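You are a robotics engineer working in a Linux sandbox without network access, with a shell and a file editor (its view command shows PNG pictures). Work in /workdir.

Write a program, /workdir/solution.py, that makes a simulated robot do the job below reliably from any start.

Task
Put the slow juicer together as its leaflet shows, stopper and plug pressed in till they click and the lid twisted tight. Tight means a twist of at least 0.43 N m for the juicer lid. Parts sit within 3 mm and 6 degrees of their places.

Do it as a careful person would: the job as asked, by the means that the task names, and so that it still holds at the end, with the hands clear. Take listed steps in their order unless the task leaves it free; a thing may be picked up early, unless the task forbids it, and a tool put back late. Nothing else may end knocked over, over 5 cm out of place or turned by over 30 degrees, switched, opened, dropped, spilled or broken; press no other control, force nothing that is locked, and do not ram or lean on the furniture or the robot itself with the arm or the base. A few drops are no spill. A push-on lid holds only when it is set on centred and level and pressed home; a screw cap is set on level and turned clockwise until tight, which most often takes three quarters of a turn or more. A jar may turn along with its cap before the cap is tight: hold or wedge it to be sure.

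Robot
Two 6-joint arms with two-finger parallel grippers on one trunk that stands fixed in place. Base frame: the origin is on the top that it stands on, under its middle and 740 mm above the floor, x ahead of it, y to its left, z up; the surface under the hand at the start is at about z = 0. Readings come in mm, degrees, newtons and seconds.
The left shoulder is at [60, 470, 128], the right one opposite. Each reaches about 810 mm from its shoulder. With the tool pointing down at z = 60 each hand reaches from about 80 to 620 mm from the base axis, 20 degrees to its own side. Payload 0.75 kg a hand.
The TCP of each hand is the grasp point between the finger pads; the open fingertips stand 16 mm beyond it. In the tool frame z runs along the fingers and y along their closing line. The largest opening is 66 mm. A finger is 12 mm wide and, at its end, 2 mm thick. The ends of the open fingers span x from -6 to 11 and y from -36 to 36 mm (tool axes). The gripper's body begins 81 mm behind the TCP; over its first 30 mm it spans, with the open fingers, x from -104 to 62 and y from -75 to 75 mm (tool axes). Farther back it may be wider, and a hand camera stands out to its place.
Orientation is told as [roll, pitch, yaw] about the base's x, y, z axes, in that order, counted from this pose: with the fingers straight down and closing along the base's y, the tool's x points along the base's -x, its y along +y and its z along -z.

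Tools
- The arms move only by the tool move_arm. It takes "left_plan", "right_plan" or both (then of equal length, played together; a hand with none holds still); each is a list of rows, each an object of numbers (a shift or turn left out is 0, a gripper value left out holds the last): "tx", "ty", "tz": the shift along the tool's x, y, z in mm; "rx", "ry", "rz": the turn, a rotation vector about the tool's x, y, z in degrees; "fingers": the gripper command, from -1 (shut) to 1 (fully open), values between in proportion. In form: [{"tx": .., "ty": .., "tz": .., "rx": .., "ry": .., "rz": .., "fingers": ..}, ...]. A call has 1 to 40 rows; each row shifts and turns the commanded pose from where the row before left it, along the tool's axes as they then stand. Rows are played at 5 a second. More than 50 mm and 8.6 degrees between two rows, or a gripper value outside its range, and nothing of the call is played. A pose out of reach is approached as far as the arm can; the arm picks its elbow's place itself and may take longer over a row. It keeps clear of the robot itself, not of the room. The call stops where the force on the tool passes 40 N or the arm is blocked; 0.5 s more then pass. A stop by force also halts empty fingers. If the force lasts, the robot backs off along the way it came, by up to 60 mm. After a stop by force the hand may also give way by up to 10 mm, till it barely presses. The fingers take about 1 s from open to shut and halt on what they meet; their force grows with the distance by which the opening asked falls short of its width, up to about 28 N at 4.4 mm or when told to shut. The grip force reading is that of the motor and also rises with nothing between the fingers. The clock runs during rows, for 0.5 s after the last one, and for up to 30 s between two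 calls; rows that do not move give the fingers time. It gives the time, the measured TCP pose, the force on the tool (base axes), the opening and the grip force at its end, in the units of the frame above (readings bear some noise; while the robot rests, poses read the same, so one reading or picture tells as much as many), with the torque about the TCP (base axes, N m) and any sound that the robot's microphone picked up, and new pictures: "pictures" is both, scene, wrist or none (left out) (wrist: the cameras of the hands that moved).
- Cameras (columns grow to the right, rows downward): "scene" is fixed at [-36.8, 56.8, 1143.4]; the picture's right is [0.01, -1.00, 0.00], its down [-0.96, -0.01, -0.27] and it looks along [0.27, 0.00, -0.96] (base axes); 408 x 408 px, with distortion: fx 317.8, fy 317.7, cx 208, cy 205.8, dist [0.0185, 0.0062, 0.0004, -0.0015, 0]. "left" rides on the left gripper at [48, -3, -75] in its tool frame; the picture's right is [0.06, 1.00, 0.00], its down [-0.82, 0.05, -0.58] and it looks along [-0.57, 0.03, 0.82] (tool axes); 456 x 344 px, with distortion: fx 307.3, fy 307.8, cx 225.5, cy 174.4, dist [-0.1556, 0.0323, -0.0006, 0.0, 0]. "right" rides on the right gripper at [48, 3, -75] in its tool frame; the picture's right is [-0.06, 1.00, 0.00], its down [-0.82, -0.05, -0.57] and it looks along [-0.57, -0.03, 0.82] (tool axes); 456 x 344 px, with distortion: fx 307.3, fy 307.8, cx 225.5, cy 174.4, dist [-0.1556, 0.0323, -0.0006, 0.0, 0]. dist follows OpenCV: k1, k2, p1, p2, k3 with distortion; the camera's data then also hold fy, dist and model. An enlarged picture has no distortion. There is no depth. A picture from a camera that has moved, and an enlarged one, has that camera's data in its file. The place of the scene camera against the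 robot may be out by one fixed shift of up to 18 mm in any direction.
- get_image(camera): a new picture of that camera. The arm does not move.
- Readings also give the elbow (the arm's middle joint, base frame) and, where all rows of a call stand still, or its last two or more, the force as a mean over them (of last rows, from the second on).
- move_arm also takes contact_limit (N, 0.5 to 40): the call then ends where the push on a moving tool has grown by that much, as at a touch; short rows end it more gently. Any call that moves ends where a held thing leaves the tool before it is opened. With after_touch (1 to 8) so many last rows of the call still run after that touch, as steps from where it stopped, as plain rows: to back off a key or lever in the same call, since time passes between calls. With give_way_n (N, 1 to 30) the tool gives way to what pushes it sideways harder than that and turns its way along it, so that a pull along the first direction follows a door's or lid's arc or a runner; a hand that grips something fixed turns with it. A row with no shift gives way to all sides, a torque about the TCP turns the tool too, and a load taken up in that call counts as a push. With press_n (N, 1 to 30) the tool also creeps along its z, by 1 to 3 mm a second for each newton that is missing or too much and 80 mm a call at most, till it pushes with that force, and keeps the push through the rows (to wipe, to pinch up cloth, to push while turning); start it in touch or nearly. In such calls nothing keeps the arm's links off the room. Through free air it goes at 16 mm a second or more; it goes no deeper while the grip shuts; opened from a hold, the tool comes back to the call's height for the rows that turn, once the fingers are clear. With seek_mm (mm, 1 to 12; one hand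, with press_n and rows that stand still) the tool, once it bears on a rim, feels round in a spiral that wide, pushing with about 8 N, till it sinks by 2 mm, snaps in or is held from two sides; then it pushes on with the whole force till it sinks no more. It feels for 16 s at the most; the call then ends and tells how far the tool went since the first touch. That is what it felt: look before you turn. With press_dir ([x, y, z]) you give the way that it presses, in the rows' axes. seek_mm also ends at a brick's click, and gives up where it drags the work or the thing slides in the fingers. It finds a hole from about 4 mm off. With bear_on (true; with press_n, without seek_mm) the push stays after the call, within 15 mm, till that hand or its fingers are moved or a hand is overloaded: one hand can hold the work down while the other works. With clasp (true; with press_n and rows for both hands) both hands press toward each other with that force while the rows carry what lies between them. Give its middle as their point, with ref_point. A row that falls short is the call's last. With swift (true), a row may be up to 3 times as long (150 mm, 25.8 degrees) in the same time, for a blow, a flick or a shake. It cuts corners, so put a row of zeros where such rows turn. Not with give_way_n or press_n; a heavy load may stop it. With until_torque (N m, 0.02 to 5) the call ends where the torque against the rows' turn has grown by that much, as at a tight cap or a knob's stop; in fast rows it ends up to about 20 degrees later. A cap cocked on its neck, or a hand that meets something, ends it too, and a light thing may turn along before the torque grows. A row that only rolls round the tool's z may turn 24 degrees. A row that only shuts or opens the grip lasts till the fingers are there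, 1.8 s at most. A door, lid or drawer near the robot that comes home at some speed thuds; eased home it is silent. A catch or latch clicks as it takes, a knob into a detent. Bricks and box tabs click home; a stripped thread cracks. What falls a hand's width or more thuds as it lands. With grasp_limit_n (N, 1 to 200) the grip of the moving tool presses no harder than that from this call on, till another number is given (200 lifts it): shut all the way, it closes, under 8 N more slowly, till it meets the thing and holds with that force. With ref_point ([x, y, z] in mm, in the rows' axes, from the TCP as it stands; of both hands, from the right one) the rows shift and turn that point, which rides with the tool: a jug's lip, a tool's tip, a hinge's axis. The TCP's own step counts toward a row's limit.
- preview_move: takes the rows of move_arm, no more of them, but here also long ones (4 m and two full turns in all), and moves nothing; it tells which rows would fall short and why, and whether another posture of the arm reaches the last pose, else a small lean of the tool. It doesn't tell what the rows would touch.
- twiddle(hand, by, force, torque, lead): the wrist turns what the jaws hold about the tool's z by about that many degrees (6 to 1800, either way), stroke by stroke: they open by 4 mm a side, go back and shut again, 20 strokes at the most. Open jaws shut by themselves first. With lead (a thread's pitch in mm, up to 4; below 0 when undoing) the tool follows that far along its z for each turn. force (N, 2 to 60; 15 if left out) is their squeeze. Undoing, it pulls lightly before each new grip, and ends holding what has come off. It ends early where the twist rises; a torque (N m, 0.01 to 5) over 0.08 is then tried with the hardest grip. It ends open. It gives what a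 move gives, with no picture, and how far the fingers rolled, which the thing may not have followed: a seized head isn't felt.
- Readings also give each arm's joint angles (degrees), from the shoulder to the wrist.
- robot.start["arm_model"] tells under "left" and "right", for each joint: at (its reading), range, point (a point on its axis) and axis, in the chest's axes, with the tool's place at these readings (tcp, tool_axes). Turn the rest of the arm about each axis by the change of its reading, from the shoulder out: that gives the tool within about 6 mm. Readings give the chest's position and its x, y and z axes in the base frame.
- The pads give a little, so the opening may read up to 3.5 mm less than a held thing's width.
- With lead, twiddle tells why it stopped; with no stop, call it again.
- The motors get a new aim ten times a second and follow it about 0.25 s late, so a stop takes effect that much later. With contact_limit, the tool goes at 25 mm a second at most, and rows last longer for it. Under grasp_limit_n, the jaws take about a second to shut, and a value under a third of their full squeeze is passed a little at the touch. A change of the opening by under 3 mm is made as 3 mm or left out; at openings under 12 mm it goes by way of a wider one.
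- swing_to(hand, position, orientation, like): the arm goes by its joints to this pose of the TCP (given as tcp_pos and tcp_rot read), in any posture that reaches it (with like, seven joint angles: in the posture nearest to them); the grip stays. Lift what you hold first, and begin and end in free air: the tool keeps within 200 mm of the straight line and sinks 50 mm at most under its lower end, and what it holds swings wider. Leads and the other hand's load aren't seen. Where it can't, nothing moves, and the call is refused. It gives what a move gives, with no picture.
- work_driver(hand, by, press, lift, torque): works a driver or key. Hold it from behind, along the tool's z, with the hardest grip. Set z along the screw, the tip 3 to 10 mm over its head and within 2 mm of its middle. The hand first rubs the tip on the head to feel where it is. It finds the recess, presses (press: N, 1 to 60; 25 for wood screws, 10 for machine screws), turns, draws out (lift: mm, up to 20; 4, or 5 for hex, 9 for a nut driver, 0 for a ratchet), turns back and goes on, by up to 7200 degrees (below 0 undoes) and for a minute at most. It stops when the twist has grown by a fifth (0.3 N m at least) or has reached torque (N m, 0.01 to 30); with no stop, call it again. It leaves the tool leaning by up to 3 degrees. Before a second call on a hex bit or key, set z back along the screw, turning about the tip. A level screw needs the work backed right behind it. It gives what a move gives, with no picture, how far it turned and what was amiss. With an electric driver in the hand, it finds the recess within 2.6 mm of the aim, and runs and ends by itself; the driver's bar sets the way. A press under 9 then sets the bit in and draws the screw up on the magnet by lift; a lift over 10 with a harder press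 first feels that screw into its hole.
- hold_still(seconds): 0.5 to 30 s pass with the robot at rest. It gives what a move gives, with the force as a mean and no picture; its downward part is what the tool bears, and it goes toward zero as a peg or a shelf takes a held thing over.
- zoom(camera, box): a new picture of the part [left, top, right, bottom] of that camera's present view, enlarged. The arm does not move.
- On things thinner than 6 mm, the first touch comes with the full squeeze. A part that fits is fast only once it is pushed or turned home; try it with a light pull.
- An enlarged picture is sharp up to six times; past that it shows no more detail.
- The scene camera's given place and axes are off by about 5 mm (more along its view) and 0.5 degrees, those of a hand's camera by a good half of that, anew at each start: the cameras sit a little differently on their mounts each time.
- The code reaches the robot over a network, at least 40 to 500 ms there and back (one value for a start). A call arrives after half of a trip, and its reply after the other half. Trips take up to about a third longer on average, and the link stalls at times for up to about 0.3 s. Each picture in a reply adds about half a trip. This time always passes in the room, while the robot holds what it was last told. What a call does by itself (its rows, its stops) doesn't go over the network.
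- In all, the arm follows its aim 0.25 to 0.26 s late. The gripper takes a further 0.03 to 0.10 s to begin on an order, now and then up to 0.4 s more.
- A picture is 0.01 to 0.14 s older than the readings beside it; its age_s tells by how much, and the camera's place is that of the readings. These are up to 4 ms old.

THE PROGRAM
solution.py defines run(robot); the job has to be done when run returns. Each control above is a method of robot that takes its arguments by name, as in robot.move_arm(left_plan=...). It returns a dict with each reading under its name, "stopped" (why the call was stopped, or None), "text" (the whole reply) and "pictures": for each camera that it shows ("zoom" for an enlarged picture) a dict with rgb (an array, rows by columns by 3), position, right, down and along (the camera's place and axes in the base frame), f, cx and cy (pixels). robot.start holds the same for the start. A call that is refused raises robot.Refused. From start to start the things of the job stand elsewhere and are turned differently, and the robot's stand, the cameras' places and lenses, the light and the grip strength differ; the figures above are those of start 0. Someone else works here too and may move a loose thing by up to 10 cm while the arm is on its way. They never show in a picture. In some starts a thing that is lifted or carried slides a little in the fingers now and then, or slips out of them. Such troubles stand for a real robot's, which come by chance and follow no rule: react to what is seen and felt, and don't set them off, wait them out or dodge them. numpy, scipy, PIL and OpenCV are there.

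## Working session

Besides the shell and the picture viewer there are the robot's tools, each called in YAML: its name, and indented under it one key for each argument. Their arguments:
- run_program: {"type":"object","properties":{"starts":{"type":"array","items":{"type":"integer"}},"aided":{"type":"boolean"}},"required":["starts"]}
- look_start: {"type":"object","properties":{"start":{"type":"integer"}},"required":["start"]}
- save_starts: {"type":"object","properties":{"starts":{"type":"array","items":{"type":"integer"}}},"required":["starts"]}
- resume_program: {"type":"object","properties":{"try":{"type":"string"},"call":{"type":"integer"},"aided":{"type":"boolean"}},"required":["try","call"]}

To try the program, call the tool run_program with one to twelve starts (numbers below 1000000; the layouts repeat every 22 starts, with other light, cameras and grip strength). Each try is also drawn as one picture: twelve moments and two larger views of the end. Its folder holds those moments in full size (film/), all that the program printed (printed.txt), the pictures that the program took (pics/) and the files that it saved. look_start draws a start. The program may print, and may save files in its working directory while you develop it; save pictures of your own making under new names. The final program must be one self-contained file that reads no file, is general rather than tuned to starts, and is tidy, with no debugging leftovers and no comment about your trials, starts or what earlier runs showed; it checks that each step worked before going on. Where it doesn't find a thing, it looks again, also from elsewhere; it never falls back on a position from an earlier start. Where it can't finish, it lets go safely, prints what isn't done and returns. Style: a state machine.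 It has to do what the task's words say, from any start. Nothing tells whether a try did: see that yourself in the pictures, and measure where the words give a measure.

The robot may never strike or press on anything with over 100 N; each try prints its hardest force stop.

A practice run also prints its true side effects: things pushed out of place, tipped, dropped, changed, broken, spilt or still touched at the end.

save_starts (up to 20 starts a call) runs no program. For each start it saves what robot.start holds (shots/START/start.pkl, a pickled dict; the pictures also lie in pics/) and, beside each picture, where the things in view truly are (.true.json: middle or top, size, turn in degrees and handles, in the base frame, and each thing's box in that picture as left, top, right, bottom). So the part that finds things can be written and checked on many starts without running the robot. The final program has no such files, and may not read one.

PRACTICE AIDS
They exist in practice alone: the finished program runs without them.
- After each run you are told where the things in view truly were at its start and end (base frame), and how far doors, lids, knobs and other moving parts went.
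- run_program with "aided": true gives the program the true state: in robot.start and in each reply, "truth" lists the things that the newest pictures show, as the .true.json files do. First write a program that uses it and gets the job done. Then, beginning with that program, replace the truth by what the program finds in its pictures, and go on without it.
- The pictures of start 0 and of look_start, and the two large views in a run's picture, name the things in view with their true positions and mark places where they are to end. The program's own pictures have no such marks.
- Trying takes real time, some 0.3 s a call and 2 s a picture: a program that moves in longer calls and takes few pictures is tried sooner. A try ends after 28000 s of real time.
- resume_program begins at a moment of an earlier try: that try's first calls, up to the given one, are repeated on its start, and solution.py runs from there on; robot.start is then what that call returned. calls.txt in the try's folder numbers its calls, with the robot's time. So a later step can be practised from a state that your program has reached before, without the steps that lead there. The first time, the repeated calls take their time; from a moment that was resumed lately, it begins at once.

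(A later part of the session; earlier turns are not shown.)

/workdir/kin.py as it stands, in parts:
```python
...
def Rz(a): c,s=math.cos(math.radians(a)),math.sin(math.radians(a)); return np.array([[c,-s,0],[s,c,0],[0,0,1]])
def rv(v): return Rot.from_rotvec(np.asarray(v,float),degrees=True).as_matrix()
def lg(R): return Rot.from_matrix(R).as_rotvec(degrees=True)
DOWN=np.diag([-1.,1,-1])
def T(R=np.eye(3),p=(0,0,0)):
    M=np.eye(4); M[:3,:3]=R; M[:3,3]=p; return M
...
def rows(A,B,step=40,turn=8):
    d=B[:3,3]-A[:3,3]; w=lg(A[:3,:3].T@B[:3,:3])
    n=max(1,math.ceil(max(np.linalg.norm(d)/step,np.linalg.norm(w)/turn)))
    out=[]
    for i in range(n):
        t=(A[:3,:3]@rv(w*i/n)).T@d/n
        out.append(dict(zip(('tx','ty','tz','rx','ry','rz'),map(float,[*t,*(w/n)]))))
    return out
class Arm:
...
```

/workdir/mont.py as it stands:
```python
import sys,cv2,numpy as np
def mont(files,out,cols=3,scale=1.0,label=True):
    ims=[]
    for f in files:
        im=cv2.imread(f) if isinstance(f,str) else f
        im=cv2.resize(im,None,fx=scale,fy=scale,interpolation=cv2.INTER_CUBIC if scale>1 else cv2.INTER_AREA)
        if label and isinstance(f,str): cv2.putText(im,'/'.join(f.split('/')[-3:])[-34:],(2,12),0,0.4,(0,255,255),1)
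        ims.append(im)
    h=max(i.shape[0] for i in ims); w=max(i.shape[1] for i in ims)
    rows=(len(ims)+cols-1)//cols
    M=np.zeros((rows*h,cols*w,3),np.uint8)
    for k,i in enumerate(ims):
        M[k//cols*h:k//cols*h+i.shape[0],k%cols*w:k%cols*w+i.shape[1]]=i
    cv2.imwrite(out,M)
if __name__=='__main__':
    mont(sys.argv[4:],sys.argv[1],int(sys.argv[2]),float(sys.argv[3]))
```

```bash
cd /workdir; head -48 runs/003_start0/printed.txt | cut -c1-190; head -5 runs/003_start0/calls.txt
```

```text
 t 0.0 cmd [ 278.  -312.4  363.5] err [0. 0. 0.] [0. 0. 0.] dq [-0.1  0.2 -0.2  0.1  0.1 -0. ] F [-0.3, -0.1, 0.2] [0.02, -0.04, 0.0] 66.0
zero t 0.8 cmd [ 278.  -312.4  363.5] err [0.  0.2 0.1] [0. 0. 0.] dq [-0.1  0.2 -0.2  0.1  0.1 -0. ] F [-2.5, -0.7, -3.7] [0.1, -0.25, -0.04] 66.0
zero t 1.6 cmd [ 278.  -312.4  363.5] err [0.  0.2 0.2] [ 0.1  0.  -0. ] dq [-0.1  0.2 -0.2  0.1  0.1 -0. ] F [-2.5, -0.8, -3.1] [0.09, -0.24, -0.07] 66.0
zero t 2.4 cmd [ 278.  -312.4  363.5] err [0.  0.2 0.2] [ 0.1  0.  -0. ] dq [-0.1  0.2 -0.2  0.1  0.1 -0. ] F [-2.3, -0.3, -3.4] [0.11, -0.21, -0.06] 66.0
[0, 0, -50] t 3.3 cmd [ 278.  -312.4  313.5] err [ 3.3  1.5 -3.4] [-0.4  0.7  0. ] dq [-0.2  1.2 -0.4  0.1  0.2 -0.2] F [8.2, 6.7, 8.1] [-0.2, 0.19, -0.03] 66.0
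[0, 0, 0] t 4.1 cmd [ 278.  -312.4  313.5] err [ 3.2  1.6 -4.3] [-0.4  0.7  0. ] dq [-0.2  1.1 -0.1  0.1 -0.  -0.2] F [8.6, 6.7, 8.9] [-0.25, 0.21, -0.03] 66.0
[0, 0, -50] t 5.1 cmd [ 278.  -312.4  263.5] err [ 3.3  1.8 -2.9] [-0.4  0.7  0. ] dq [-0.2  1.2 -0.6  0.1  0.2 -0.2] F [8.4, 5.4, 7.1] [-0.21, 0.18, 0.01] 66.0
[0, 0, 50] t 6.1 cmd [ 278.  -312.4  313.5] err [-2.  -1.7 -2.6] [ 0.1  0.  -0. ] dq [-0.2 -0.5  1.   0.1 -0.4 -0.1] F [-6.9, -5.6, -8.9] [0.14, -0.25, -0.02] 66.0
[0, 0, 0] t 6.9 cmd [ 278.  -312.4  313.5] err [-1.9 -1.6 -1.2] [ 0.1  0.  -0. ] dq [-0.2 -0.4  0.7  0.1 -0.2 -0.1] F [-7.3, -5.0, -9.6] [0.13, -0.3, -0.01] 66.0
[0, 0, -50] t 7.9 cmd [ 278.  -312.4  263.5] err [ 1.2  1.1 -1.4] [-0.4  0.7  0. ] dq [-0.1  0.9 -0.6  0.1  0.5 -0.1] F [8.9, 5.7, 7.0] [-0.22, 0.2, 0.02] 66.0
[50, 0, 0] t 8.8 cmd [ 328.  -312.4  263.5] err [-4.6 -1.9 -1.1] [-0.1  0.4  0. ] dq [-0.  -0.6  0.8  0.2  0.2 -0. ] F [-9.0, -4.6, -6.7] [-0.18, 0.22, -0.06] 66.0
[0, 0, 0] t 9.6 cmd [ 328.  -312.4  263.5] err [-3.  -1.7 -0.2] [-0.   0.3  0. ] dq [-0.1 -0.4  0.4  0.2  0.2 -0.1] F [-7.6, -4.0, -5.4] [-0.2, 0.18, -0.04] 66.0
[-50, 0, 0] t 10.6 cmd [ 278.  -312.4  263.5] err [ 3.8  1.  -1.9] [-0.1  0.4 -0.1] dq [-0.4  1.  -0.6  0.2 -0.1 -0.4] F [9.2, 5.5, 4.6] [0.11, -0.26, 0.01] 66.0
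[0, 50, 0] t 11.6 cmd [ 278.  -262.4  263.5] err [-2.  -4.9 -1.5] [-0.3  0.3  0. ] dq [-0.5 -0.6  0.9  0.   0.2 -0.5] F [-6.5, -7.0, -7.1] [-0.26, 0.19, 0.01] 66.0
[0, -50, 0] t 12.6 cmd [ 278.  -312.4  263.5] err [ 0.9  2.8 -4.5] [-0.3  0.6  0. ] dq [ 0.2  0.9 -0.1  0.2 -0.2  0.2] F [7.6, 6.6, 6.2] [-0.11, 0.15, -0.02] 66.0
time_s: 12.6
left_tcp_pos: [300.1, 469.7, 326.8]
left_tcp_rot: [0.1, 0.3, 0.0]
left_force: [-0.9, 0.7, -1.1]
left_wrist_torque: [0.01, -0.1, -0.02]
left_opening: 66.0
left_finger_force: 0.1
left_joint angles: [0.2, -19.3, 0.0, 90.7, -0.1, 109.0, 0.1]
left_elbow: [17.0, 470.0, 431.1]
right_tcp_pos: [278.9, -309.6, 259.0]
right_tcp_rot: [-0.5, 1.1, 0.1]
right_force: [7.6, 6.6, 6.2]
right_wrist_torque: [-0.11, 0.15, -0.02]
right_opening: 66.0
right_finger_force: 0.0
right_joint angles: [36.0, -15.6, 0.0, 100.6, 0.3, 96.2, 35.9]
right_elbow: [41.0, -484.1, 433.0]
right joints allow a turn about the tool's z of: [140.0, -210.0]
chest position: [-0.0, -0.0, 127.9]
chest axes: [[1.0, 0.0, 0.0], [0.0, 1.0, 0.0], [0.0, 0.0, 1.0]]
[1, 0, 0] t 13.3 cmd [ 279.  -312.4  263.5] err [ 0.1  1.3 -4.4] [-0.3  0.7  0. ] dq [ 0.1  0.6  0.3  0.2 -0.1  0. ] F [2.7, 2.0, -0.6] [0.04, -0.12, -0.01] 66.0
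[1, 0, 0] t 14.1 cmd [ 280.  -312.4  263.5] err [-0.5  0.4 -4.6] [-0.3  0.6  0. ] dq [ 0.1  0.5  0.4  0.2 -0.1  0.1] F [-2.9, -0.8, -3.9] [0.01, -0.06, -0.03] 66.0
[1, 0, 0] t 14.9 cmd [ 281.  -312.4  263.5] err [-1.1 -0.1 -4.3] [-0.3  0.6  0. ] dq [ 0.1  0.3  0.5  0.2 -0.1 -0. ] F [-3.8, -1.4, -7.4] [0.19, -0.27, -0.01] 66.0
[1, 0, 0] t 15.7 cmd [ 282.  -312.4  263.5] err [-1.6  0.  -4.1] [-0.3  0.6  0. ] dq [ 0.1  0.2  0.6  0.2 -0.1  0. ] F [-5.3, -2.3, -8.2] [0.01, -0.1, -0.03] 66.0
[1, 0, 0] t 16.5 cmd [ 283.  -312.4  263.5] err [-1.6 -0.6 -2.8] [-0.1  0.4  0. ] dq [ 0.   0.   0.4  0.2  0.  -0.1] F [-6.8, -3.1, -8.3] [0.03, -0.12, -0.02] 66.0
[1, 0, 0] t 17.3 cmd [ 284.  -312.4  263.5] err [-1.9 -0.1 -1.4] [-0.   0.2  0. ] dq [ 0.1 -0.1  0.4  0.2  0.   0. ] F [-7.5, -3.2, -8.3] [0.06, -0.12, 0.0] 66.0
[1, 0, 0] t 18.1 cmd [ 285.  -312.4  263.5] err [-2.7  0.  -1.2] [-0.   0.2  0. ] dq [ 0.2 -0.3  0.4  0.2  0.   0.2] F [-7.5, -4.2, -7.7] [0.02, -0.12, -0.01] 66.0
[1, 0, 0] t 18.9 cmd [ 286.  -312.4  263.5] err [-2.3 -1.1 -1.6] [-0.   0.2  0. ] dq [-0.  -0.3  0.6  0.2  0.  -0. ] F [-8.3, -4.9, -7.7] [0.0, 0.01, -0.05] 66.0
[-1, 0, 0] t 19.6 cmd [ 285.  -312.4  263.5] err [-1.2 -1.1 -1.4] [-0.   0.2  0. ] dq [-0.1 -0.2  0.3  0.2  0.  -0.1] F [-7.9, -4.7, -7.3] [0.07, -0.16, 0.0] 66.0
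[-1, 0, 0] t 20.4 cmd [ 284.  -312.4  263.5] err [-0.1 -1.  -1.2] [-0.   0.2  0. ] dq [-0.2 -0.   0.2  0.2  0.  -0.3] F [-1.8, -2.3, -4.5] [0.15, -0.24, 0.0] 66.0
[-1, 0, 0] t 21.2 cmd [ 283.  -312.4  263.5] err [ 0.3 -0.5 -1. ] [-0.   0.2  0. ] dq [-0.3  0.1  0.   0.2  0.  -0.2] F [-0.2, -1.2, -3.3] [0.15, -0.21, 0.01] 66.0
[-1, 0, 0] t 22.0 cmd [ 282.  -312.4  263.5] err [ 1.3 -0.5 -0.9] [-0.   0.2  0. ] dq [-0.3  0.3 -0.1  0.2 -0.  -0.4] F [0.0, -1.1, -1.5] [0.19, -0.29, 0.02] 66.0
[-1, 0, 0] t 22.8 cmd [ 281.  -312.4  263.5] err [ 1.5  0.4 -1. ] [-0.   0.2  0. ] dq [-0.2  0.4 -0.2  0.2 -0.  -0.2] F [2.8, -0.8, -0.5] [0.16, -0.28, 0.01] 66.0
1 0.8 s move_arm
2 1.6 s move_arm
3 2.4 s move_arm
4 3.3 s move_arm
5 4.1 s move_arm
```

```bash
cd /workdir; cat >> kin.py <<'EOF'
def camT(p): return T(np.array([p['right'],p['down'],p['along']],float).T,p['position'])
def proj(p,X,C=None):
    C=camT(p) if C is None else C
    Y=(np.asarray(X,float)-C[:3,3])@C[:3,:3]; x=Y[...,0]/Y[...,2]; y=Y[...,1]/Y[...,2]
    if p.get('dist') is not None:
        k1,k2,p1,p2,k3=p['dist']; r=x*x+y*y; g=1+k1*r+k2*r*r+k3*r**3
        x,y=x*g+2*p1*x*y+p2*(r+2*x*x),y*g+p1*(r+2*y*y)+2*p2*x*y
    return np.stack([p['f']*x+p['cx'],p.get('fy',p['f'])*y+p['cy']],-1)
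def both(robot,L,R,A,B,**kw):
    n=max(len(rows(L.cmd,A)),len(rows(R.cmd,B)))
    def rr(a,b):
        d=b[:3,3]-a[:3,3]; w=lg(a[:3,:3].T@b[:3,:3])
        return [dict(zip(('tx','ty','tz','rx','ry','rz'),map(float,[*((a[:3,:3]@rv(w*i/n)).T@d/n),*(w/n)]))) for i in range(n)]
    r=robot.move_arm(left_plan=rr(L.cmd,A),right_plan=rr(R.cmd,B),**kw); L.r=R.r=r; L.cmd=A.copy(); R.cmd=B.copy()
    if r['stopped']: print('STOP',r['stopped'])
    return r
def park(robot,L,R):
    A=L.cmd.copy(); B=R.cmd.copy(); A[2,3]=max(A[2,3],300); B[2,3]=max(B[2,3],300)
    both(robot,L,R,A,B)
    both(robot,L,R,T(DOWN,[300,470,340]),T(DOWN,[300,-470,340]))
    return both(robot,L,R,T(Rz(60)@DOWN,[180,678,340]),T(Rz(-60)@DOWN,[180,-678,340]))
EOF
cat > solution.py <<'EOF'
import sys; sys.path.insert(0,'/workdir')
from kin import *
np.set_printoptions(suppress=True,precision=2,linewidth=200)
def run(robot):
    L=Arm(robot,'left'); R=Arm(robot,'right'); park(robot,L,R)
    r=robot.get_image(camera='scene'); sc=r['pictures']['scene']
    tr={t['name']:t for t in r['truth']}
    out={'scene':sc,'truth':tr,'z':{}}
    def z(X,w):
        u=proj(sc,X); h=max(34,w/2*sc['f']/np.linalg.norm(np.array(X)-sc['position']))
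        u=np.clip(u,h,408-h)
        return robot.zoom(camera='scene',box=[float(v) for v in (u[0]-h,u[1]-h,u[0]+h,u[1]+h)])['pictures']['zoom']
    for n,t in tr.items():
        if n.startswith(('puzzle','locking','salad')) : continue
        out['z'][n]=z(t['centre'],max(t['size'])*1.2)
    b=tr['juicer base']; e=Rz(b['yaw'])[:,0]; c=np.array(b['centre'])
    out['z']['top']=z(c+[0,0,30],100); out['z']['juice']=z(c-135*e-[0,0,60],100); out['z']['pulp']=z(c+135*e-[0,0,60],100)
    out['tiles']=[z([x,y,30],400) for x in (200,520) for y in (-400,-80,240)]
    print(list(tr))
    pickle.dump(out,open('survey.pkl','wb'))
EOF
```

```text
(no output)
```

run_program:
  starts: [0,1,2,3,4,5,6,7,8,9,10,11]
  aided: true

```text
start 0: the program ran to its end; ended at 8 s after 28 calls; force stops 0; side effects: none; picture: runs/004_start0/film.png
truly, at the start (base frame, mm): juicer base middle [320.0, -70.0, 69.0], turned -90.0 degrees; juice cup middle [201.0, -329.0, 35.0], turned 66.0 degrees; pulp cup middle [373.0, -517.0, 35.0], turned -116.0 degrees; foam sieve middle [182.0, 53.0, 12.0], turned 157.0 degrees; juicer drum middle [475.0, 190.0, 25.0], turned -90.0 degrees; shaft seal middle [165.0, -175.0, 5.0], turned 178.0 degrees; wiper cage middle [381.0, -342.0, 28.0], turned -76.0 degrees; juice strainer middle [469.0, -19.0, 33.0], turned -74.0 degrees; juicer auger middle [530.0, -404.0, 35.0], turned 69.0 degrees; feed hopper middle [469.0, -199.0, 18.0], turned -90.0 degrees; food pusher middle [142.0, -114.0, 40.0], turned 36.0 degrees; drip stopper middle [136.0, 168.0, 11.0], turned 76.0 degrees; pulp plug middle [163.0, -227.0, 11.0], turned 69.0 degrees; juicer lid middle [327.0, 261.0, 46.0], turned -6.0 degrees; puzzle slider middle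 [325.0, 480.0, 14.0], turned -90.0 degrees; locking bone middle [235.0, 480.0, 11.0], turned -90.0 degrees
truly, at the end (base frame, mm): juicer base middle [320.0, -70.0, 69.0], turned -90.0 degrees; juice cup middle [201.0, -329.0, 35.0], turned 66.0 degrees; pulp cup middle [373.0, -517.0, 35.0], turned -116.0 degrees; foam sieve middle [182.0, 53.0, 12.0], turned 157.0 degrees; juicer drum middle [475.0, 190.0, 25.0], turned -90.0 degrees; shaft seal middle [165.0, -175.0, 5.0], turned 178.0 degrees; wiper cage middle [381.0, -342.0, 28.0], turned -76.0 degrees; juice strainer middle [469.0, -19.0, 33.0], turned -74.0 degrees; juicer auger middle [530.0, -404.0, 35.0], turned 69.0 degrees; feed hopper middle [469.0, -199.0, 18.0], turned -90.0 degrees; food pusher middle [142.0, -114.0, 40.0], turned 36.0 degrees; drip stopper middle [136.0, 168.0, 11.0], turned 76.0 degrees; pulp plug middle [163.0, -227.0, 11.0], turned 69.0 degrees; juicer lid middle [327.0, 261.0, 46.0], turned -6.0 degrees; feeder cover middle [150.0, -715.0, 15.0], turned -90.0 degrees; locking bone middle [235.0, 565.0, 11.0], turned -90.0 degrees
['juicer base', 'juice cup', 'pulp cup', 'foam sieve', 'juicer drum', 'shaft seal', 'wiper cage', 'juice strainer', 'juicer auger', 'feed hopper', 'food pusher', 'drip stopper', 'pulp plug', 'juicer lid', 'feeder cover', 'locking bone']

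start 1: the program ran to its end; ended at 8 s after 28 calls; force stops 0; side effects: none; picture: runs/004_start1/film.png
truly, at the start (base frame, mm): juicer base middle [320.0, -70.0, 69.0], turned -90.0 degrees; juice cup middle [257.0, -351.0, 35.0], turned -74.0 degrees; pulp cup middle [257.0, -463.0, 35.0], turned 127.0 degrees; foam sieve middle [186.0, -211.0, 12.0], turned -83.0 degrees; juicer drum middle [475.0, 190.0, 25.0], turned -90.0 degrees; shaft seal middle [49.0, 126.0, 5.0], turned -8.0 degrees; wiper cage middle [423.0, -332.0, 28.0], turned -77.0 degrees; juice strainer middle [585.0, -383.0, 33.0], turned 179.0 degrees; juicer auger middle [529.0, -491.0, 35.0], turned 78.0 degrees; feed hopper middle [465.0, -131.0, 18.0], turned -85.0 degrees; food pusher middle [172.0, 96.0, 40.0], turned -153.0 degrees; drip stopper middle [192.0, -138.0, 11.0], turned -83.0 degrees; pulp plug middle [80.0, -243.0, 11.0], turned 125.0 degrees; juicer lid middle [275.0, 244.0, 46.0], turned -86.0 degrees; puzzle slider middle [325.0, 480.0, 14.0], turned -90.0 degrees; puzzle wheel middle [445.0, 535.0, 11.0], turned -90.0 degrees
truly, at the end (base frame, mm): juicer base middle [320.0, -70.0, 69.0], turned -90.0 degrees; juice cup middle [257.0, -351.0, 35.0], turned -74.0 degrees; pulp cup middle [257.0, -463.0, 35.0], turned 127.0 degrees; foam sieve middle [186.0, -211.0, 12.0], turned -83.0 degrees; juicer drum middle [475.0, 190.0, 25.0], turned -90.0 degrees; shaft seal middle [49.0, 126.0, 5.0], turned -8.0 degrees; wiper cage middle [423.0, -332.0, 28.0], turned -77.0 degrees; juice strainer middle [585.0, -383.0, 33.0], turned 179.0 degrees; juicer auger middle [529.0, -491.0, 35.0], turned 78.0 degrees; feed hopper middle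 [465.0, -131.0, 18.0], turned -85.0 degrees; food pusher middle [172.0, 96.0, 40.0], turned -153.0 degrees; drip stopper middle [192.0, -138.0, 11.0], turned -83.0 degrees; pulp plug middle [80.0, -243.0, 11.0], turned 125.0 degrees; juicer lid middle [275.0, 244.0, 46.0], turned -86.0 degrees; feeder cover middle [150.0, -715.0, 15.0], turned -90.0 degrees; puzzle slider middle [325.0, 565.0, 14.0], turned -90.0 degrees
['juicer base', 'juice cup', 'pulp cup', 'foam sieve', 'juicer drum', 'shaft seal', 'wiper cage', 'juice strainer', 'juicer auger', 'feed hopper', 'food pusher', 'drip stopper', 'pulp plug', 'juicer lid', 'feeder cover', 'puzzle slider']

start 2: the program ran to its end; ended at 7 s after 28 calls; force stops 0; side effects: none; picture: runs/004_start2/film.png
truly, at the start (base frame, mm): juicer base middle [370.0, -70.0, 69.0], turned -90.0 degrees; juice cup middle [185.0, -383.0, 35.0], turned 1.0 degrees; pulp cup middle [291.0, -330.0, 35.0], turned 14.0 degrees; foam sieve middle [221.0, -174.0, 12.0], turned -157.0 degrees; juicer drum middle [525.0, 190.0, 25.0], turned -90.0 degrees; shaft seal middle [518.0, -45.0, 5.0], turned -54.0 degrees; wiper cage middle [457.0, -325.0, 28.0], turned -94.0 degrees; juice strainer middle [636.0, -415.0, 33.0], turned 118.0 degrees; juicer auger middle [493.0, -447.0, 35.0], turned -176.0 degrees; feed hopper middle [525.0, -200.0, 18.0], turned -90.0 degrees; food pusher middle [104.0, 69.0, 40.0], turned -53.0 degrees; drip stopper middle [498.0, -106.0, 11.0], turned 148.0 degrees; pulp plug middle [237.0, -11.0, 11.0], turned -87.0 degrees; juicer lid middle [346.0, 214.0, 46.0], turned 169.0 degrees; locking bone middle [285.0, 480.0, 11.0], turned -90.0 degrees; puzzle slider middle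 [375.0, 480.0, 14.0], turned -90.0 degrees
truly, at the end (base frame, mm): juicer base middle [370.0, -70.0, 69.0], turned -90.0 degrees; juice cup middle [185.0, -383.0, 35.0], turned 1.0 degrees; pulp cup middle [291.0, -330.0, 35.0], turned 14.0 degrees; foam sieve middle [221.0, -174.0, 12.0], turned -157.0 degrees; juicer drum middle [525.0, 190.0, 25.0], turned -90.0 degrees; shaft seal middle [518.0, -45.0, 5.0], turned -54.0 degrees; wiper cage middle [457.0, -325.0, 28.0], turned -94.0 degrees; juice strainer middle [636.0, -415.0, 33.0], turned 118.0 degrees; juicer auger middle [493.0, -447.0, 35.0], turned -176.0 degrees; feed hopper middle [525.0, -200.0, 18.0], turned -90.0 degrees; food pusher middle [104.0, 69.0, 40.0], turned -53.0 degrees; drip stopper middle [498.0, -106.0, 11.0], turned 148.0 degrees; pulp plug middle [237.0, -11.0, 11.0], turned -87.0 degrees; juicer lid middle [346.0, 214.0, 46.0], turned 169.0 degrees; feeder cover middle [200.0, -715.0, 15.0], turned -90.0 degrees; locking bone middle [285.0, 565.0, 11.0], turned -90.0 degrees
['juicer base', 'juice cup', 'pulp cup', 'foam sieve', 'juicer drum', 'shaft seal', 'wiper cage', 'juice strainer', 'juicer auger', 'feed hopper', 'food pusher', 'drip stopper', 'pulp plug', 'juicer lid', 'feeder cover', 'locking bone']

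start 3: the program ran to its end; ended at 15 s after 28 calls; force stops 0; side effects: none; picture: runs/004_start3/film.png
truly, at the start (base frame, mm): juicer base middle [320.0, -70.0, 69.0], turned -90.0 degrees; juice cup middle [240.0, -371.0, 35.0], turned -180.0 degrees; pulp cup middle [206.0, -481.0, 35.0], turned 88.0 degrees; foam sieve middle [105.0, -225.0, 12.0], turned -63.0 degrees; juicer drum middle [475.0, 190.0, 25.0], turned -90.0 degrees; shaft seal middle [118.0, -92.0, 5.0], turned 66.0 degrees; wiper cage middle [424.0, -326.0, 28.0], turned 3.0 degrees; juice strainer middle [575.0, -385.0, 33.0], turned -132.0 degrees; juicer auger middle [402.0, -435.0, 35.0], turned 162.0 degrees; feed hopper middle [467.0, -201.0, 18.0], turned -84.0 degrees; food pusher middle [187.0, -2.0, 40.0], turned 159.0 degrees; drip stopper middle [360.0, 177.0, 11.0], turned 73.0 degrees; pulp plug middle [107.0, -341.0, 11.0], turned -76.0 degrees; juicer lid middle [140.0, 125.0, 46.0], turned -99.0 degrees; puzzle slider middle [325.0, 480.0, 14.0], turned -90.0 degrees; locking bone middle [235.0, 480.0, 11.0], turned -90.0 degrees
truly, at the end (base frame, mm): juicer base middle [320.0, -70.0, 69.0], turned -90.0 degrees; juice cup middle [240.0, -371.0, 35.0], turned -180.0 degrees; pulp cup middle [206.0, -481.0, 35.0], turned 88.0 degrees; foam sieve middle [105.0, -225.0, 12.0], turned -63.0 degrees; juicer drum middle [475.0, 190.0, 25.0], turned -90.0 degrees; shaft seal middle [118.0, -92.0, 5.0], turned 66.0 degrees; wiper cage middle [424.0, -326.0, 28.0], turned 3.0 degrees; juice strainer middle [575.0, -385.0, 33.0], turned -132.0 degrees; juicer auger middle [402.0, -435.0, 35.0], turned 162.0 degrees; feed hopper middle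 [467.0, -201.0, 18.0], turned -84.0 degrees; food pusher middle [187.0, -2.0, 40.0], turned 159.0 degrees; drip stopper middle [360.0, 177.0, 11.0], turned 73.0 degrees; pulp plug middle [107.0, -341.0, 11.0], turned -76.0 degrees; juicer lid middle [140.0, 125.0, 46.0], turned -99.0 degrees; feeder cover middle [150.0, -715.0, 15.0], turned -90.0 degrees; locking bone middle [235.0, 565.0, 11.0], turned -90.0 degrees
['juicer base', 'juice cup', 'pulp cup', 'foam sieve', 'juicer drum', 'shaft seal', 'wiper cage', 'juice strainer', 'juicer auger', 'feed hopper', 'food pusher', 'drip stopper', 'pulp plug', 'juicer lid', 'feeder cover', 'locking bone']

start 4: the program ran to its end; ended at 10 s after 29 calls; force stops 0; side effects: none; picture: runs/004_start4/film.png
truly, at the start (base frame, mm): juicer base middle [289.0, -67.0, 69.0], turned -87.0 degrees; juice cup middle [140.0, -271.0, 35.0], turned -119.0 degrees; pulp cup middle [340.0, -497.0, 35.0], turned 97.0 degrees; foam sieve middle [119.0, -164.0, 12.0], turned 83.0 degrees; juicer drum middle [454.0, 179.0, 25.0], turned -89.0 degrees; shaft seal middle [163.0, -9.0, 5.0], turned 30.0 degrees; wiper cage middle [320.0, -349.0, 28.0], turned -144.0 degrees; juice strainer middle [613.0, -373.0, 33.0], turned -140.0 degrees; juicer auger middle [475.0, -465.0, 35.0], turned -180.0 degrees; feed hopper middle [471.0, -191.0, 18.0], turned -91.0 degrees; food pusher middle [107.0, 53.0, 40.0], turned -22.0 degrees; drip stopper middle [409.0, -12.0, 11.0], turned 149.0 degrees; pulp plug middle [487.0, 20.0, 11.0], turned 94.0 degrees; juicer lid middle [191.0, 239.0, 46.0], turned -87.0 degrees; juicer leaflet middle [634.0, -70.0, 133.0], turned -90.0 degrees
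truly, at the end (base frame, mm): juicer base middle [289.0, -67.0, 69.0], turned -87.0 degrees; juice cup middle [140.0, -271.0, 35.0], turned -119.0 degrees; pulp cup middle [340.0, -497.0, 35.0], turned 97.0 degrees; foam sieve middle [119.0, -164.0, 12.0], turned 83.0 degrees; juicer drum middle [454.0, 179.0, 25.0], turned -89.0 degrees; shaft seal middle [163.0, -9.0, 5.0], turned 30.0 degrees; wiper cage middle [320.0, -349.0, 28.0], turned -144.0 degrees; juice strainer middle [613.0, -373.0, 33.0], turned -140.0 degrees; juicer auger middle [475.0, -465.0, 35.0], turned -180.0 degrees; feed hopper middle [471.0, -191.0, 18.0], turned -91.0 degrees; food pusher middle [107.0, 53.0, 40.0], turned -22.0 degrees; drip stopper middle [409.0, -12.0, 11.0], turned 149.0 degrees; pulp plug middle [487.0, 20.0, 11.0], turned 94.0 degrees; juicer lid middle [191.0, 239.0, 46.0], turned -87.0 degrees; feeder cover middle [150.0, -715.0, 15.0], turned -90.0 degrees; nectar basin middle [150.0, -950.0, 34.0], turned -90.0 degrees
['juicer base', 'juice cup', 'pulp cup', 'foam sieve', 'juicer drum', 'shaft seal', 'wiper cage', 'juice strainer', 'juicer auger', 'feed hopper', 'food pusher', 'drip stopper', 'pulp plug', 'juicer lid', 'feeder cover', 'nectar basin']

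start 5: the program ran to its end; ended at 8 s after 28 calls; force stops 0; side effects: none; picture: runs/004_start5/film.png
truly, at the start (base frame, mm): juicer base middle [285.0, -52.0, 69.0], turned -93.0 degrees; juice cup middle [261.0, -330.0, 35.0], turned -107.0 degrees; pulp cup middle [242.0, -459.0, 35.0], turned 1.0 degrees; foam sieve middle [75.0, -294.0, 12.0], turned 123.0 degrees; juicer drum middle [460.0, 116.0, 25.0], turned -84.0 degrees; shaft seal middle [445.0, -127.0, 5.0], turned -67.0 degrees; wiper cage middle [387.0, -355.0, 28.0], turned -90.0 degrees; juice strainer middle [526.0, -365.0, 33.0], turned 171.0 degrees; juicer auger middle [353.0, -486.0, 35.0], turned 125.0 degrees; feed hopper middle [455.0, -229.0, 18.0], turned -95.0 degrees; food pusher middle [104.0, 128.0, 40.0], turned -88.0 degrees; drip stopper middle [120.0, -31.0, 11.0], turned 37.0 degrees; pulp plug middle [83.0, -102.0, 11.0], turned -142.0 degrees; juicer lid middle [235.0, 268.0, 46.0], turned -169.0 degrees; puzzle slider middle [325.0, 480.0, 14.0], turned -90.0 degrees; puzzle wheel middle [445.0, 535.0, 11.0], turned -90.0 degrees
truly, at the end (base frame, mm): juicer base middle [285.0, -52.0, 69.0], turned -93.0 degrees; juice cup middle [261.0, -330.0, 35.0], turned -107.0 degrees; pulp cup middle [242.0, -459.0, 35.0], turned 1.0 degrees; foam sieve middle [75.0, -294.0, 12.0], turned 123.0 degrees; juicer drum middle [460.0, 116.0, 25.0], turned -84.0 degrees; shaft seal middle [445.0, -127.0, 5.0], turned -67.0 degrees; wiper cage middle [387.0, -355.0, 28.0], turned -90.0 degrees; juice strainer middle [526.0, -365.0, 33.0], turned 171.0 degrees; juicer auger middle [353.0, -486.0, 35.0], turned 125.0 degrees; feed hopper middle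 [455.0, -229.0, 18.0], turned -95.0 degrees; food pusher middle [104.0, 128.0, 40.0], turned -88.0 degrees; drip stopper middle [120.0, -31.0, 11.0], turned 37.0 degrees; pulp plug middle [83.0, -102.0, 11.0], turned -142.0 degrees; juicer lid middle [235.0, 268.0, 46.0], turned -169.0 degrees; feeder cover middle [150.0, -715.0, 15.0], turned -90.0 degrees; locking bone middle [235.0, 565.0, 11.0], turned -90.0 degrees
['juicer base', 'juice cup', 'pulp cup', 'foam sieve', 'juicer drum', 'shaft seal', 'wiper cage', 'juice strainer', 'juicer auger', 'feed hopper', 'food pusher', 'drip stopper', 'pulp plug', 'juicer lid', 'feeder cover', 'locking bone']

start 6: the program ran to its end; ended at 7 s after 28 calls; force stops 0; side effects: none; picture: runs/004_start6/film.png
truly, at the start (base frame, mm): juicer base middle [308.0, -78.0, 69.0], turned -95.0 degrees; juice cup middle [243.0, -341.0, 35.0], turned -164.0 degrees; pulp cup middle [266.0, -469.0, 35.0], turned -45.0 degrees; foam sieve middle [73.0, -282.0, 12.0], turned 161.0 degrees; juicer drum middle [452.0, 251.0, 25.0], turned -89.0 degrees; shaft seal middle [168.0, 23.0, 5.0], turned 114.0 degrees; wiper cage middle [380.0, -338.0, 28.0], turned -90.0 degrees; juice strainer middle [582.0, -395.0, 33.0], turned 74.0 degrees; juicer auger middle [457.0, -447.0, 35.0], turned 132.0 degrees; feed hopper middle [463.0, -217.0, 18.0], turned -88.0 degrees; food pusher middle [461.0, -81.0, 40.0], turned -88.0 degrees; drip stopper middle [115.0, -6.0, 11.0], turned 151.0 degrees; pulp plug middle [77.0, -107.0, 11.0], turned 120.0 degrees; juicer lid middle [231.0, 205.0, 46.0], turned 80.0 degrees; puzzle slider middle [325.0, 480.0, 14.0], turned -90.0 degrees; puzzle slider middle [325.0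, 565.0, 14.0], turned -90.0 degrees
truly, at the end (base frame, mm): juicer base middle [308.0, -78.0, 69.0], turned -95.0 degrees; juice cup middle [243.0, -341.0, 35.0], turned -164.0 degrees; pulp cup middle [266.0, -469.0, 35.0], turned -45.0 degrees; foam sieve middle [73.0, -282.0, 12.0], turned 161.0 degrees; juicer drum middle [452.0, 251.0, 25.0], turned -89.0 degrees; shaft seal middle [168.0, 23.0, 5.0], turned 114.0 degrees; wiper cage middle [380.0, -338.0, 28.0], turned -90.0 degrees; juice strainer middle [582.0, -395.0, 33.0], turned 74.0 degrees; juicer auger middle [457.0, -447.0, 35.0], turned 132.0 degrees; feed hopper middle [463.0, -217.0, 18.0], turned -88.0 degrees; food pusher middle [461.0, -81.0, 40.0], turned -88.0 degrees; drip stopper middle [115.0, -6.0, 11.0], turned 151.0 degrees; pulp plug middle [77.0, -107.0, 11.0], turned 120.0 degrees; juicer lid middle [231.0, 205.0, 46.0], turned 80.0 degrees; feeder cover middle [150.0, -715.0, 15.0], turned -90.0 degrees; locking bone middle [235.0, 565.0, 11.0], turned -90.0 degrees
['juicer base', 'juice cup', 'pulp cup', 'foam sieve', 'juicer drum', 'shaft seal', 'wiper cage', 'juice strainer', 'juicer auger', 'feed hopper', 'food pusher', 'drip stopper', 'pulp plug', 'juicer lid', 'feeder cover', 'locking bone']

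start 7: the program ran to its end; ended at 13 s after 28 calls; force stops 0; side effects: none; picture: runs/004_start7/film.png
truly, at the start (base frame, mm): juicer base middle [348.0, -46.0, 69.0], turned -87.0 degrees; juice cup middle [297.0, -338.0, 35.0], turned -91.0 degrees; pulp cup middle [313.0, -457.0, 35.0], turned -117.0 degrees; foam sieve middle [108.0, -203.0, 12.0], turned 71.0 degrees; juicer drum middle [515.0, 170.0, 25.0], turned -87.0 degrees; shaft seal middle [128.0, 64.0, 5.0], turned -92.0 degrees; wiper cage middle [478.0, -370.0, 28.0], turned -91.0 degrees; juice strainer middle [521.0, -48.0, 33.0], turned 21.0 degrees; juicer auger middle [618.0, -402.0, 35.0], turned 68.0 degrees; feed hopper middle [515.0, -206.0, 18.0], turned -76.0 degrees; food pusher middle [203.0, 36.0, 40.0], turned 2.0 degrees; drip stopper middle [231.0, -187.0, 11.0], turned -174.0 degrees; pulp plug middle [226.0, 107.0, 11.0], turned -62.0 degrees; juicer lid middle [343.0, 314.0, 46.0], turned 128.0 degrees; juicer leaflet middle [688.0, -57.0, 133.0], turned -90.0 degrees
truly, at the end (base frame, mm): juicer base middle [348.0, -46.0, 69.0], turned -87.0 degrees; juice cup middle [297.0, -338.0, 35.0], turned -91.0 degrees; pulp cup middle [313.0, -457.0, 35.0], turned -117.0 degrees; foam sieve middle [108.0, -203.0, 12.0], turned 71.0 degrees; juicer drum middle [515.0, 170.0, 25.0], turned -87.0 degrees; shaft seal middle [128.0, 64.0, 5.0], turned -92.0 degrees; wiper cage middle [478.0, -370.0, 28.0], turned -91.0 degrees; juice strainer middle [521.0, -48.0, 33.0], turned 21.0 degrees; juicer auger middle [618.0, -402.0, 35.0], turned 68.0 degrees; feed hopper middle [515.0, -206.0, 18.0], turned -76.0 degrees; food pusher middle [203.0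, 36.0, 40.0], turned 2.0 degrees; drip stopper middle [231.0, -187.0, 11.0], turned -174.0 degrees; pulp plug middle [226.0, 107.0, 11.0], turned -62.0 degrees; juicer lid middle [343.0, 314.0, 46.0], turned 128.0 degrees; feeder cover middle [200.0, -715.0, 15.0], turned -90.0 degrees; locking bone middle [285.0, 480.0, 11.0], turned -90.0 degrees
['juicer base', 'juice cup', 'pulp cup', 'foam sieve', 'juicer drum', 'shaft seal', 'wiper cage', 'juice strainer', 'juicer auger', 'feed hopper', 'food pusher', 'drip stopper', 'pulp plug', 'juicer lid', 'feeder cover', 'locking bone']

start 8: the program ran to its end; ended at 9 s after 28 calls; force stops 0; side effects: none; picture: runs/004_start8/film.png
truly, at the start (base frame, mm): juicer base middle [320.0, -70.0, 69.0], turned -90.0 degrees; juice cup middle [228.0, -385.0, 35.0], turned 12.0 degrees; pulp cup middle [264.0, -513.0, 35.0], turned 75.0 degrees; foam sieve middle [161.0, -211.0, 12.0], turned -107.0 degrees; juicer drum middle [475.0, 190.0, 25.0], turned -90.0 degrees; shaft seal middle [156.0, -124.0, 5.0], turned -175.0 degrees; wiper cage middle [354.0, -339.0, 28.0], turned -94.0 degrees; juice strainer middle [571.0, -400.0, 33.0], turned -117.0 degrees; juicer auger middle [404.0, -457.0, 35.0], turned 69.0 degrees; feed hopper middle [467.0, -40.0, 18.0], turned -77.0 degrees; food pusher middle [183.0, 13.0, 40.0], turned 69.0 degrees; drip stopper middle [212.0, -76.0, 11.0], turned 16.0 degrees; pulp plug middle [127.0, -343.0, 11.0], turned -26.0 degrees; juicer lid middle [136.0, 165.0, 46.0], turned -91.0 degrees; puzzle slider middle [325.0, 480.0, 14.0], turned -90.0 degrees; puzzle slider middle [325.0, 565.0, 14.0], turned -90.0 degrees
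truly, at the end (base frame, mm): juicer base middle [320.0, -70.0, 69.0], turned -90.0 degrees; juice cup middle [228.0, -385.0, 35.0], turned 12.0 degrees; pulp cup middle [264.0, -513.0, 35.0], turned 75.0 degrees; foam sieve middle [161.0, -211.0, 12.0], turned -107.0 degrees; juicer drum middle [475.0, 190.0, 25.0], turned -90.0 degrees; shaft seal middle [156.0, -124.0, 5.0], turned -175.0 degrees; wiper cage middle [354.0, -339.0, 28.0], turned -94.0 degrees; juice strainer middle [571.0, -400.0, 33.0], turned -117.0 degrees; juicer auger middle [404.0, -457.0, 35.0], turned 69.0 degrees; feed hopper middle [467.0, -40.0, 18.0], turned -77.0 degrees; food pusher middle [183.0, 13.0, 40.0], turned 69.0 degrees; drip stopper middle [212.0, -76.0, 11.0], turned 16.0 degrees; pulp plug middle [127.0, -343.0, 11.0], turned -26.0 degrees; juicer lid middle [136.0, 165.0, 46.0], turned -91.0 degrees; feeder cover middle [150.0, -715.0, 15.0], turned -90.0 degrees; locking bone middle [235.0, 565.0, 11.0], turned -90.0 degrees
['juicer base', 'juice cup', 'pulp cup', 'foam sieve', 'juicer drum', 'shaft seal', 'wiper cage', 'juice strainer', 'juicer auger', 'feed hopper', 'food pusher', 'drip stopper', 'pulp plug', 'juicer lid', 'feeder cover', 'locking bone']

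start 9: the program ran to its end; ended at 17 s after 28 calls; force stops 0; side effects: none; picture: runs/004_start9/film.png
truly, at the start (base frame, mm): juicer base middle [361.0, -65.0, 69.0], turned -90.0 degrees; juice cup middle [267.0, -417.0, 35.0], turned -94.0 degrees; pulp cup middle [516.0, -340.0, 35.0], turned -160.0 degrees; foam sieve middle [217.0, -182.0, 12.0], turned 110.0 degrees; juicer drum middle [521.0, 203.0, 25.0], turned -90.0 degrees; shaft seal middle [228.0, -43.0, 5.0], turned -127.0 degrees; wiper cage middle [490.0, -500.0, 28.0], turned -118.0 degrees; juice strainer middle [649.0, -372.0, 33.0], turned 163.0 degrees; juicer auger middle [290.0, -329.0, 35.0], turned -88.0 degrees; feed hopper middle [514.0, -227.0, 18.0], turned -92.0 degrees; food pusher middle [307.0, 162.0, 40.0], turned -153.0 degrees; drip stopper middle [155.0, 61.0, 11.0], turned -20.0 degrees; pulp plug middle [245.0, 94.0, 11.0], turned 128.0 degrees; juicer lid middle [357.0, 317.0, 46.0], turned 116.0 degrees; locking bone middle [285.0, 480.0, 11.0], turned -90.0 degrees; puzzle slider middle [375.0, 480.0, 14.0], turned -90.0 degrees
truly, at the end (base frame, mm): juicer base middle [361.0, -65.0, 69.0], turned -90.0 degrees; juice cup middle [267.0, -417.0, 35.0], turned -94.0 degrees; pulp cup middle [516.0, -340.0, 35.0], turned -160.0 degrees; foam sieve middle [217.0, -182.0, 12.0], turned 110.0 degrees; juicer drum middle [521.0, 203.0, 25.0], turned -90.0 degrees; shaft seal middle [228.0, -43.0, 5.0], turned -127.0 degrees; wiper cage middle [490.0, -500.0, 28.0], turned -118.0 degrees; juice strainer middle [649.0, -372.0, 33.0], turned 163.0 degrees; juicer auger middle [290.0, -329.0, 35.0], turned -88.0 degrees; feed hopper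 middle [514.0, -227.0, 18.0], turned -92.0 degrees; food pusher middle [307.0, 162.0, 40.0], turned -153.0 degrees; drip stopper middle [155.0, 61.0, 11.0], turned -20.0 degrees; pulp plug middle [245.0, 94.0, 11.0], turned 128.0 degrees; juicer lid middle [357.0, 317.0, 46.0], turned 116.0 degrees; feeder cover middle [200.0, -715.0, 15.0], turned -90.0 degrees; locking bone middle [285.0, 565.0, 11.0], turned -90.0 degrees
['juicer base', 'juice cup', 'pulp cup', 'foam sieve', 'juicer drum', 'shaft seal', 'wiper cage', 'juice strainer', 'juicer auger', 'feed hopper', 'food pusher', 'drip stopper', 'pulp plug', 'juicer lid', 'feeder cover', 'locking bone']

start 10: the program ran to its end; ended at 18 s after 28 calls; force stops 0; side effects: none; picture: runs/004_start10/film.png
truly, at the start (base frame, mm): juicer base middle [320.0, -70.0, 69.0], turned -90.0 degrees; juice cup middle [262.0, -336.0, 35.0], turned -96.0 degrees; pulp cup middle [296.0, -445.0, 35.0], turned -127.0 degrees; foam sieve middle [184.0, -242.0, 12.0], turned -86.0 degrees; juicer drum middle [469.0, 189.0, 25.0], turned -90.0 degrees; shaft seal middle [98.0, -147.0, 5.0], turned 30.0 degrees; wiper cage middle [70.0, -268.0, 28.0], turned 88.0 degrees; juice strainer middle [417.0, -321.0, 33.0], turned 172.0 degrees; juicer auger middle [457.0, -475.0, 35.0], turned -162.0 degrees; feed hopper middle [466.0, -193.0, 18.0], turned -95.0 degrees; food pusher middle [122.0, -26.0, 40.0], turned -135.0 degrees; drip stopper middle [215.0, 110.0, 11.0], turned 7.0 degrees; pulp plug middle [176.0, -121.0, 11.0], turned 43.0 degrees; juicer lid middle [241.0, 258.0, 46.0], turned -98.0 degrees; puzzle slider middle [325.0, 480.0, 14.0], turned -90.0 degrees; locking bone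 middle [235.0, 480.0, 11.0], turned -90.0 degrees
truly, at the end (base frame, mm): juicer base middle [320.0, -70.0, 69.0], turned -90.0 degrees; juice cup middle [262.0, -336.0, 35.0], turned -96.0 degrees; pulp cup middle [296.0, -445.0, 35.0], turned -127.0 degrees; foam sieve middle [184.0, -242.0, 12.0], turned -86.0 degrees; juicer drum middle [469.0, 189.0, 25.0], turned -90.0 degrees; shaft seal middle [98.0, -147.0, 5.0], turned 30.0 degrees; wiper cage middle [70.0, -268.0, 28.0], turned 88.0 degrees; juice strainer middle [417.0, -321.0, 33.0], turned 172.0 degrees; juicer auger middle [457.0, -475.0, 35.0], turned -162.0 degrees; feed hopper middle [466.0, -193.0, 18.0], turned -95.0 degrees; food pusher middle [122.0, -26.0, 40.0], turned -135.0 degrees; drip stopper middle [215.0, 110.0, 11.0], turned 7.0 degrees; pulp plug middle [176.0, -121.0, 11.0], turned 43.0 degrees; juicer lid middle [241.0, 258.0, 46.0], turned -98.0 degrees; feeder cover middle [150.0, -715.0, 15.0], turned -90.0 degrees; locking bone middle [235.0, 565.0, 11.0], turned -90.0 degrees
['juicer base', 'juice cup', 'pulp cup', 'foam sieve', 'juicer drum', 'shaft seal', 'wiper cage', 'juice strainer', 'juicer auger', 'feed hopper', 'food pusher', 'drip stopper', 'pulp plug', 'juicer lid', 'feeder cover', 'locking bone']

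start 11: the program ran to its end; ended at 9 s after 28 calls; force stops 0; side effects: none; picture: runs/004_start11/film.png
truly, at the start (base frame, mm): juicer base middle [316.0, -68.0, 69.0], turned -88.0 degrees; juice cup middle [201.0, -364.0, 35.0], turned -13.0 degrees; pulp cup middle [205.0, -494.0, 35.0], turned -75.0 degrees; foam sieve middle [139.0, -177.0, 12.0], turned 162.0 degrees; juicer drum middle [475.0, 190.0, 25.0], turned -90.0 degrees; shaft seal middle [146.0, -57.0, 5.0], turned -68.0 degrees; wiper cage middle [386.0, -331.0, 28.0], turned -106.0 degrees; juice strainer middle [650.0, -369.0, 33.0], turned 115.0 degrees; juicer auger middle [389.0, -454.0, 35.0], turned 111.0 degrees; feed hopper middle [475.0, -200.0, 18.0], turned -90.0 degrees; food pusher middle [142.0, 31.0, 40.0], turned 45.0 degrees; drip stopper middle [471.0, -40.0, 11.0], turned -68.0 degrees; pulp plug middle [284.0, -353.0, 11.0], turned -167.0 degrees; juicer lid middle [149.0, 243.0, 46.0], turned 113.0 degrees; puzzle slider middle [325.0, 480.0, 14.0], turned -90.0 degrees; locking bone middle [235.0, 480.0, 11.0], turned -90.0 degrees
truly, at the end (base frame, mm): juicer base middle [316.0, -68.0, 69.0], turned -88.0 degrees; juice cup middle [201.0, -364.0, 35.0], turned -13.0 degrees; pulp cup middle [205.0, -494.0, 35.0], turned -75.0 degrees; foam sieve middle [139.0, -177.0, 12.0], turned 162.0 degrees; juicer drum middle [475.0, 190.0, 25.0], turned -90.0 degrees; shaft seal middle [146.0, -57.0, 5.0], turned -68.0 degrees; wiper cage middle [386.0, -331.0, 28.0], turned -106.0 degrees; juice strainer middle [650.0, -369.0, 33.0], turned 115.0 degrees; juicer auger middle [389.0, -454.0, 35.0], turned 111.0 degrees; feed hopper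 middle [475.0, -200.0, 18.0], turned -90.0 degrees; food pusher middle [142.0, 31.0, 40.0], turned 45.0 degrees; drip stopper middle [471.0, -40.0, 11.0], turned -68.0 degrees; pulp plug middle [284.0, -353.0, 11.0], turned -167.0 degrees; juicer lid middle [149.0, 243.0, 46.0], turned 113.0 degrees; feeder cover middle [150.0, -715.0, 15.0], turned -90.0 degrees; locking bone middle [235.0, 565.0, 11.0], turned -90.0 degrees
['juicer base', 'juice cup', 'pulp cup', 'foam sieve', 'juicer drum', 'shaft seal', 'wiper cage', 'juice strainer', 'juicer auger', 'feed hopper', 'food pusher', 'drip stopper', 'pulp plug', 'juicer lid', 'feeder cover', 'locking bone']
```

```bash
cd /workdir; ls runs
```

```text
002_start0
003_start0
004_start0
004_start1
004_start10
004_start11
004_start2
004_start3
004_start4
004_start5
004_start6
004_start7
004_start8
004_start9
```

```bash
cd /workdir
python3 - <<'EOF'
import pickle,cv2
from mont import mont
names=['juice cup', 'pulp cup', 'foam sieve', 'juicer drum', 'shaft seal', 'wiper cage', 'juice strainer', 'juicer auger', 'feed hopper', 'food pusher', 'drip stopper', 'pulp plug', 'juicer lid','top','juice','juicer base']
d=pickle.load(open('runs/004_start4/survey.pkl','rb'))
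mont([d['z'][n]['rgb'][...,::-1] for n in names],'tmp/a.png',4,1.0)
EOF
```

```text
(no output)
```

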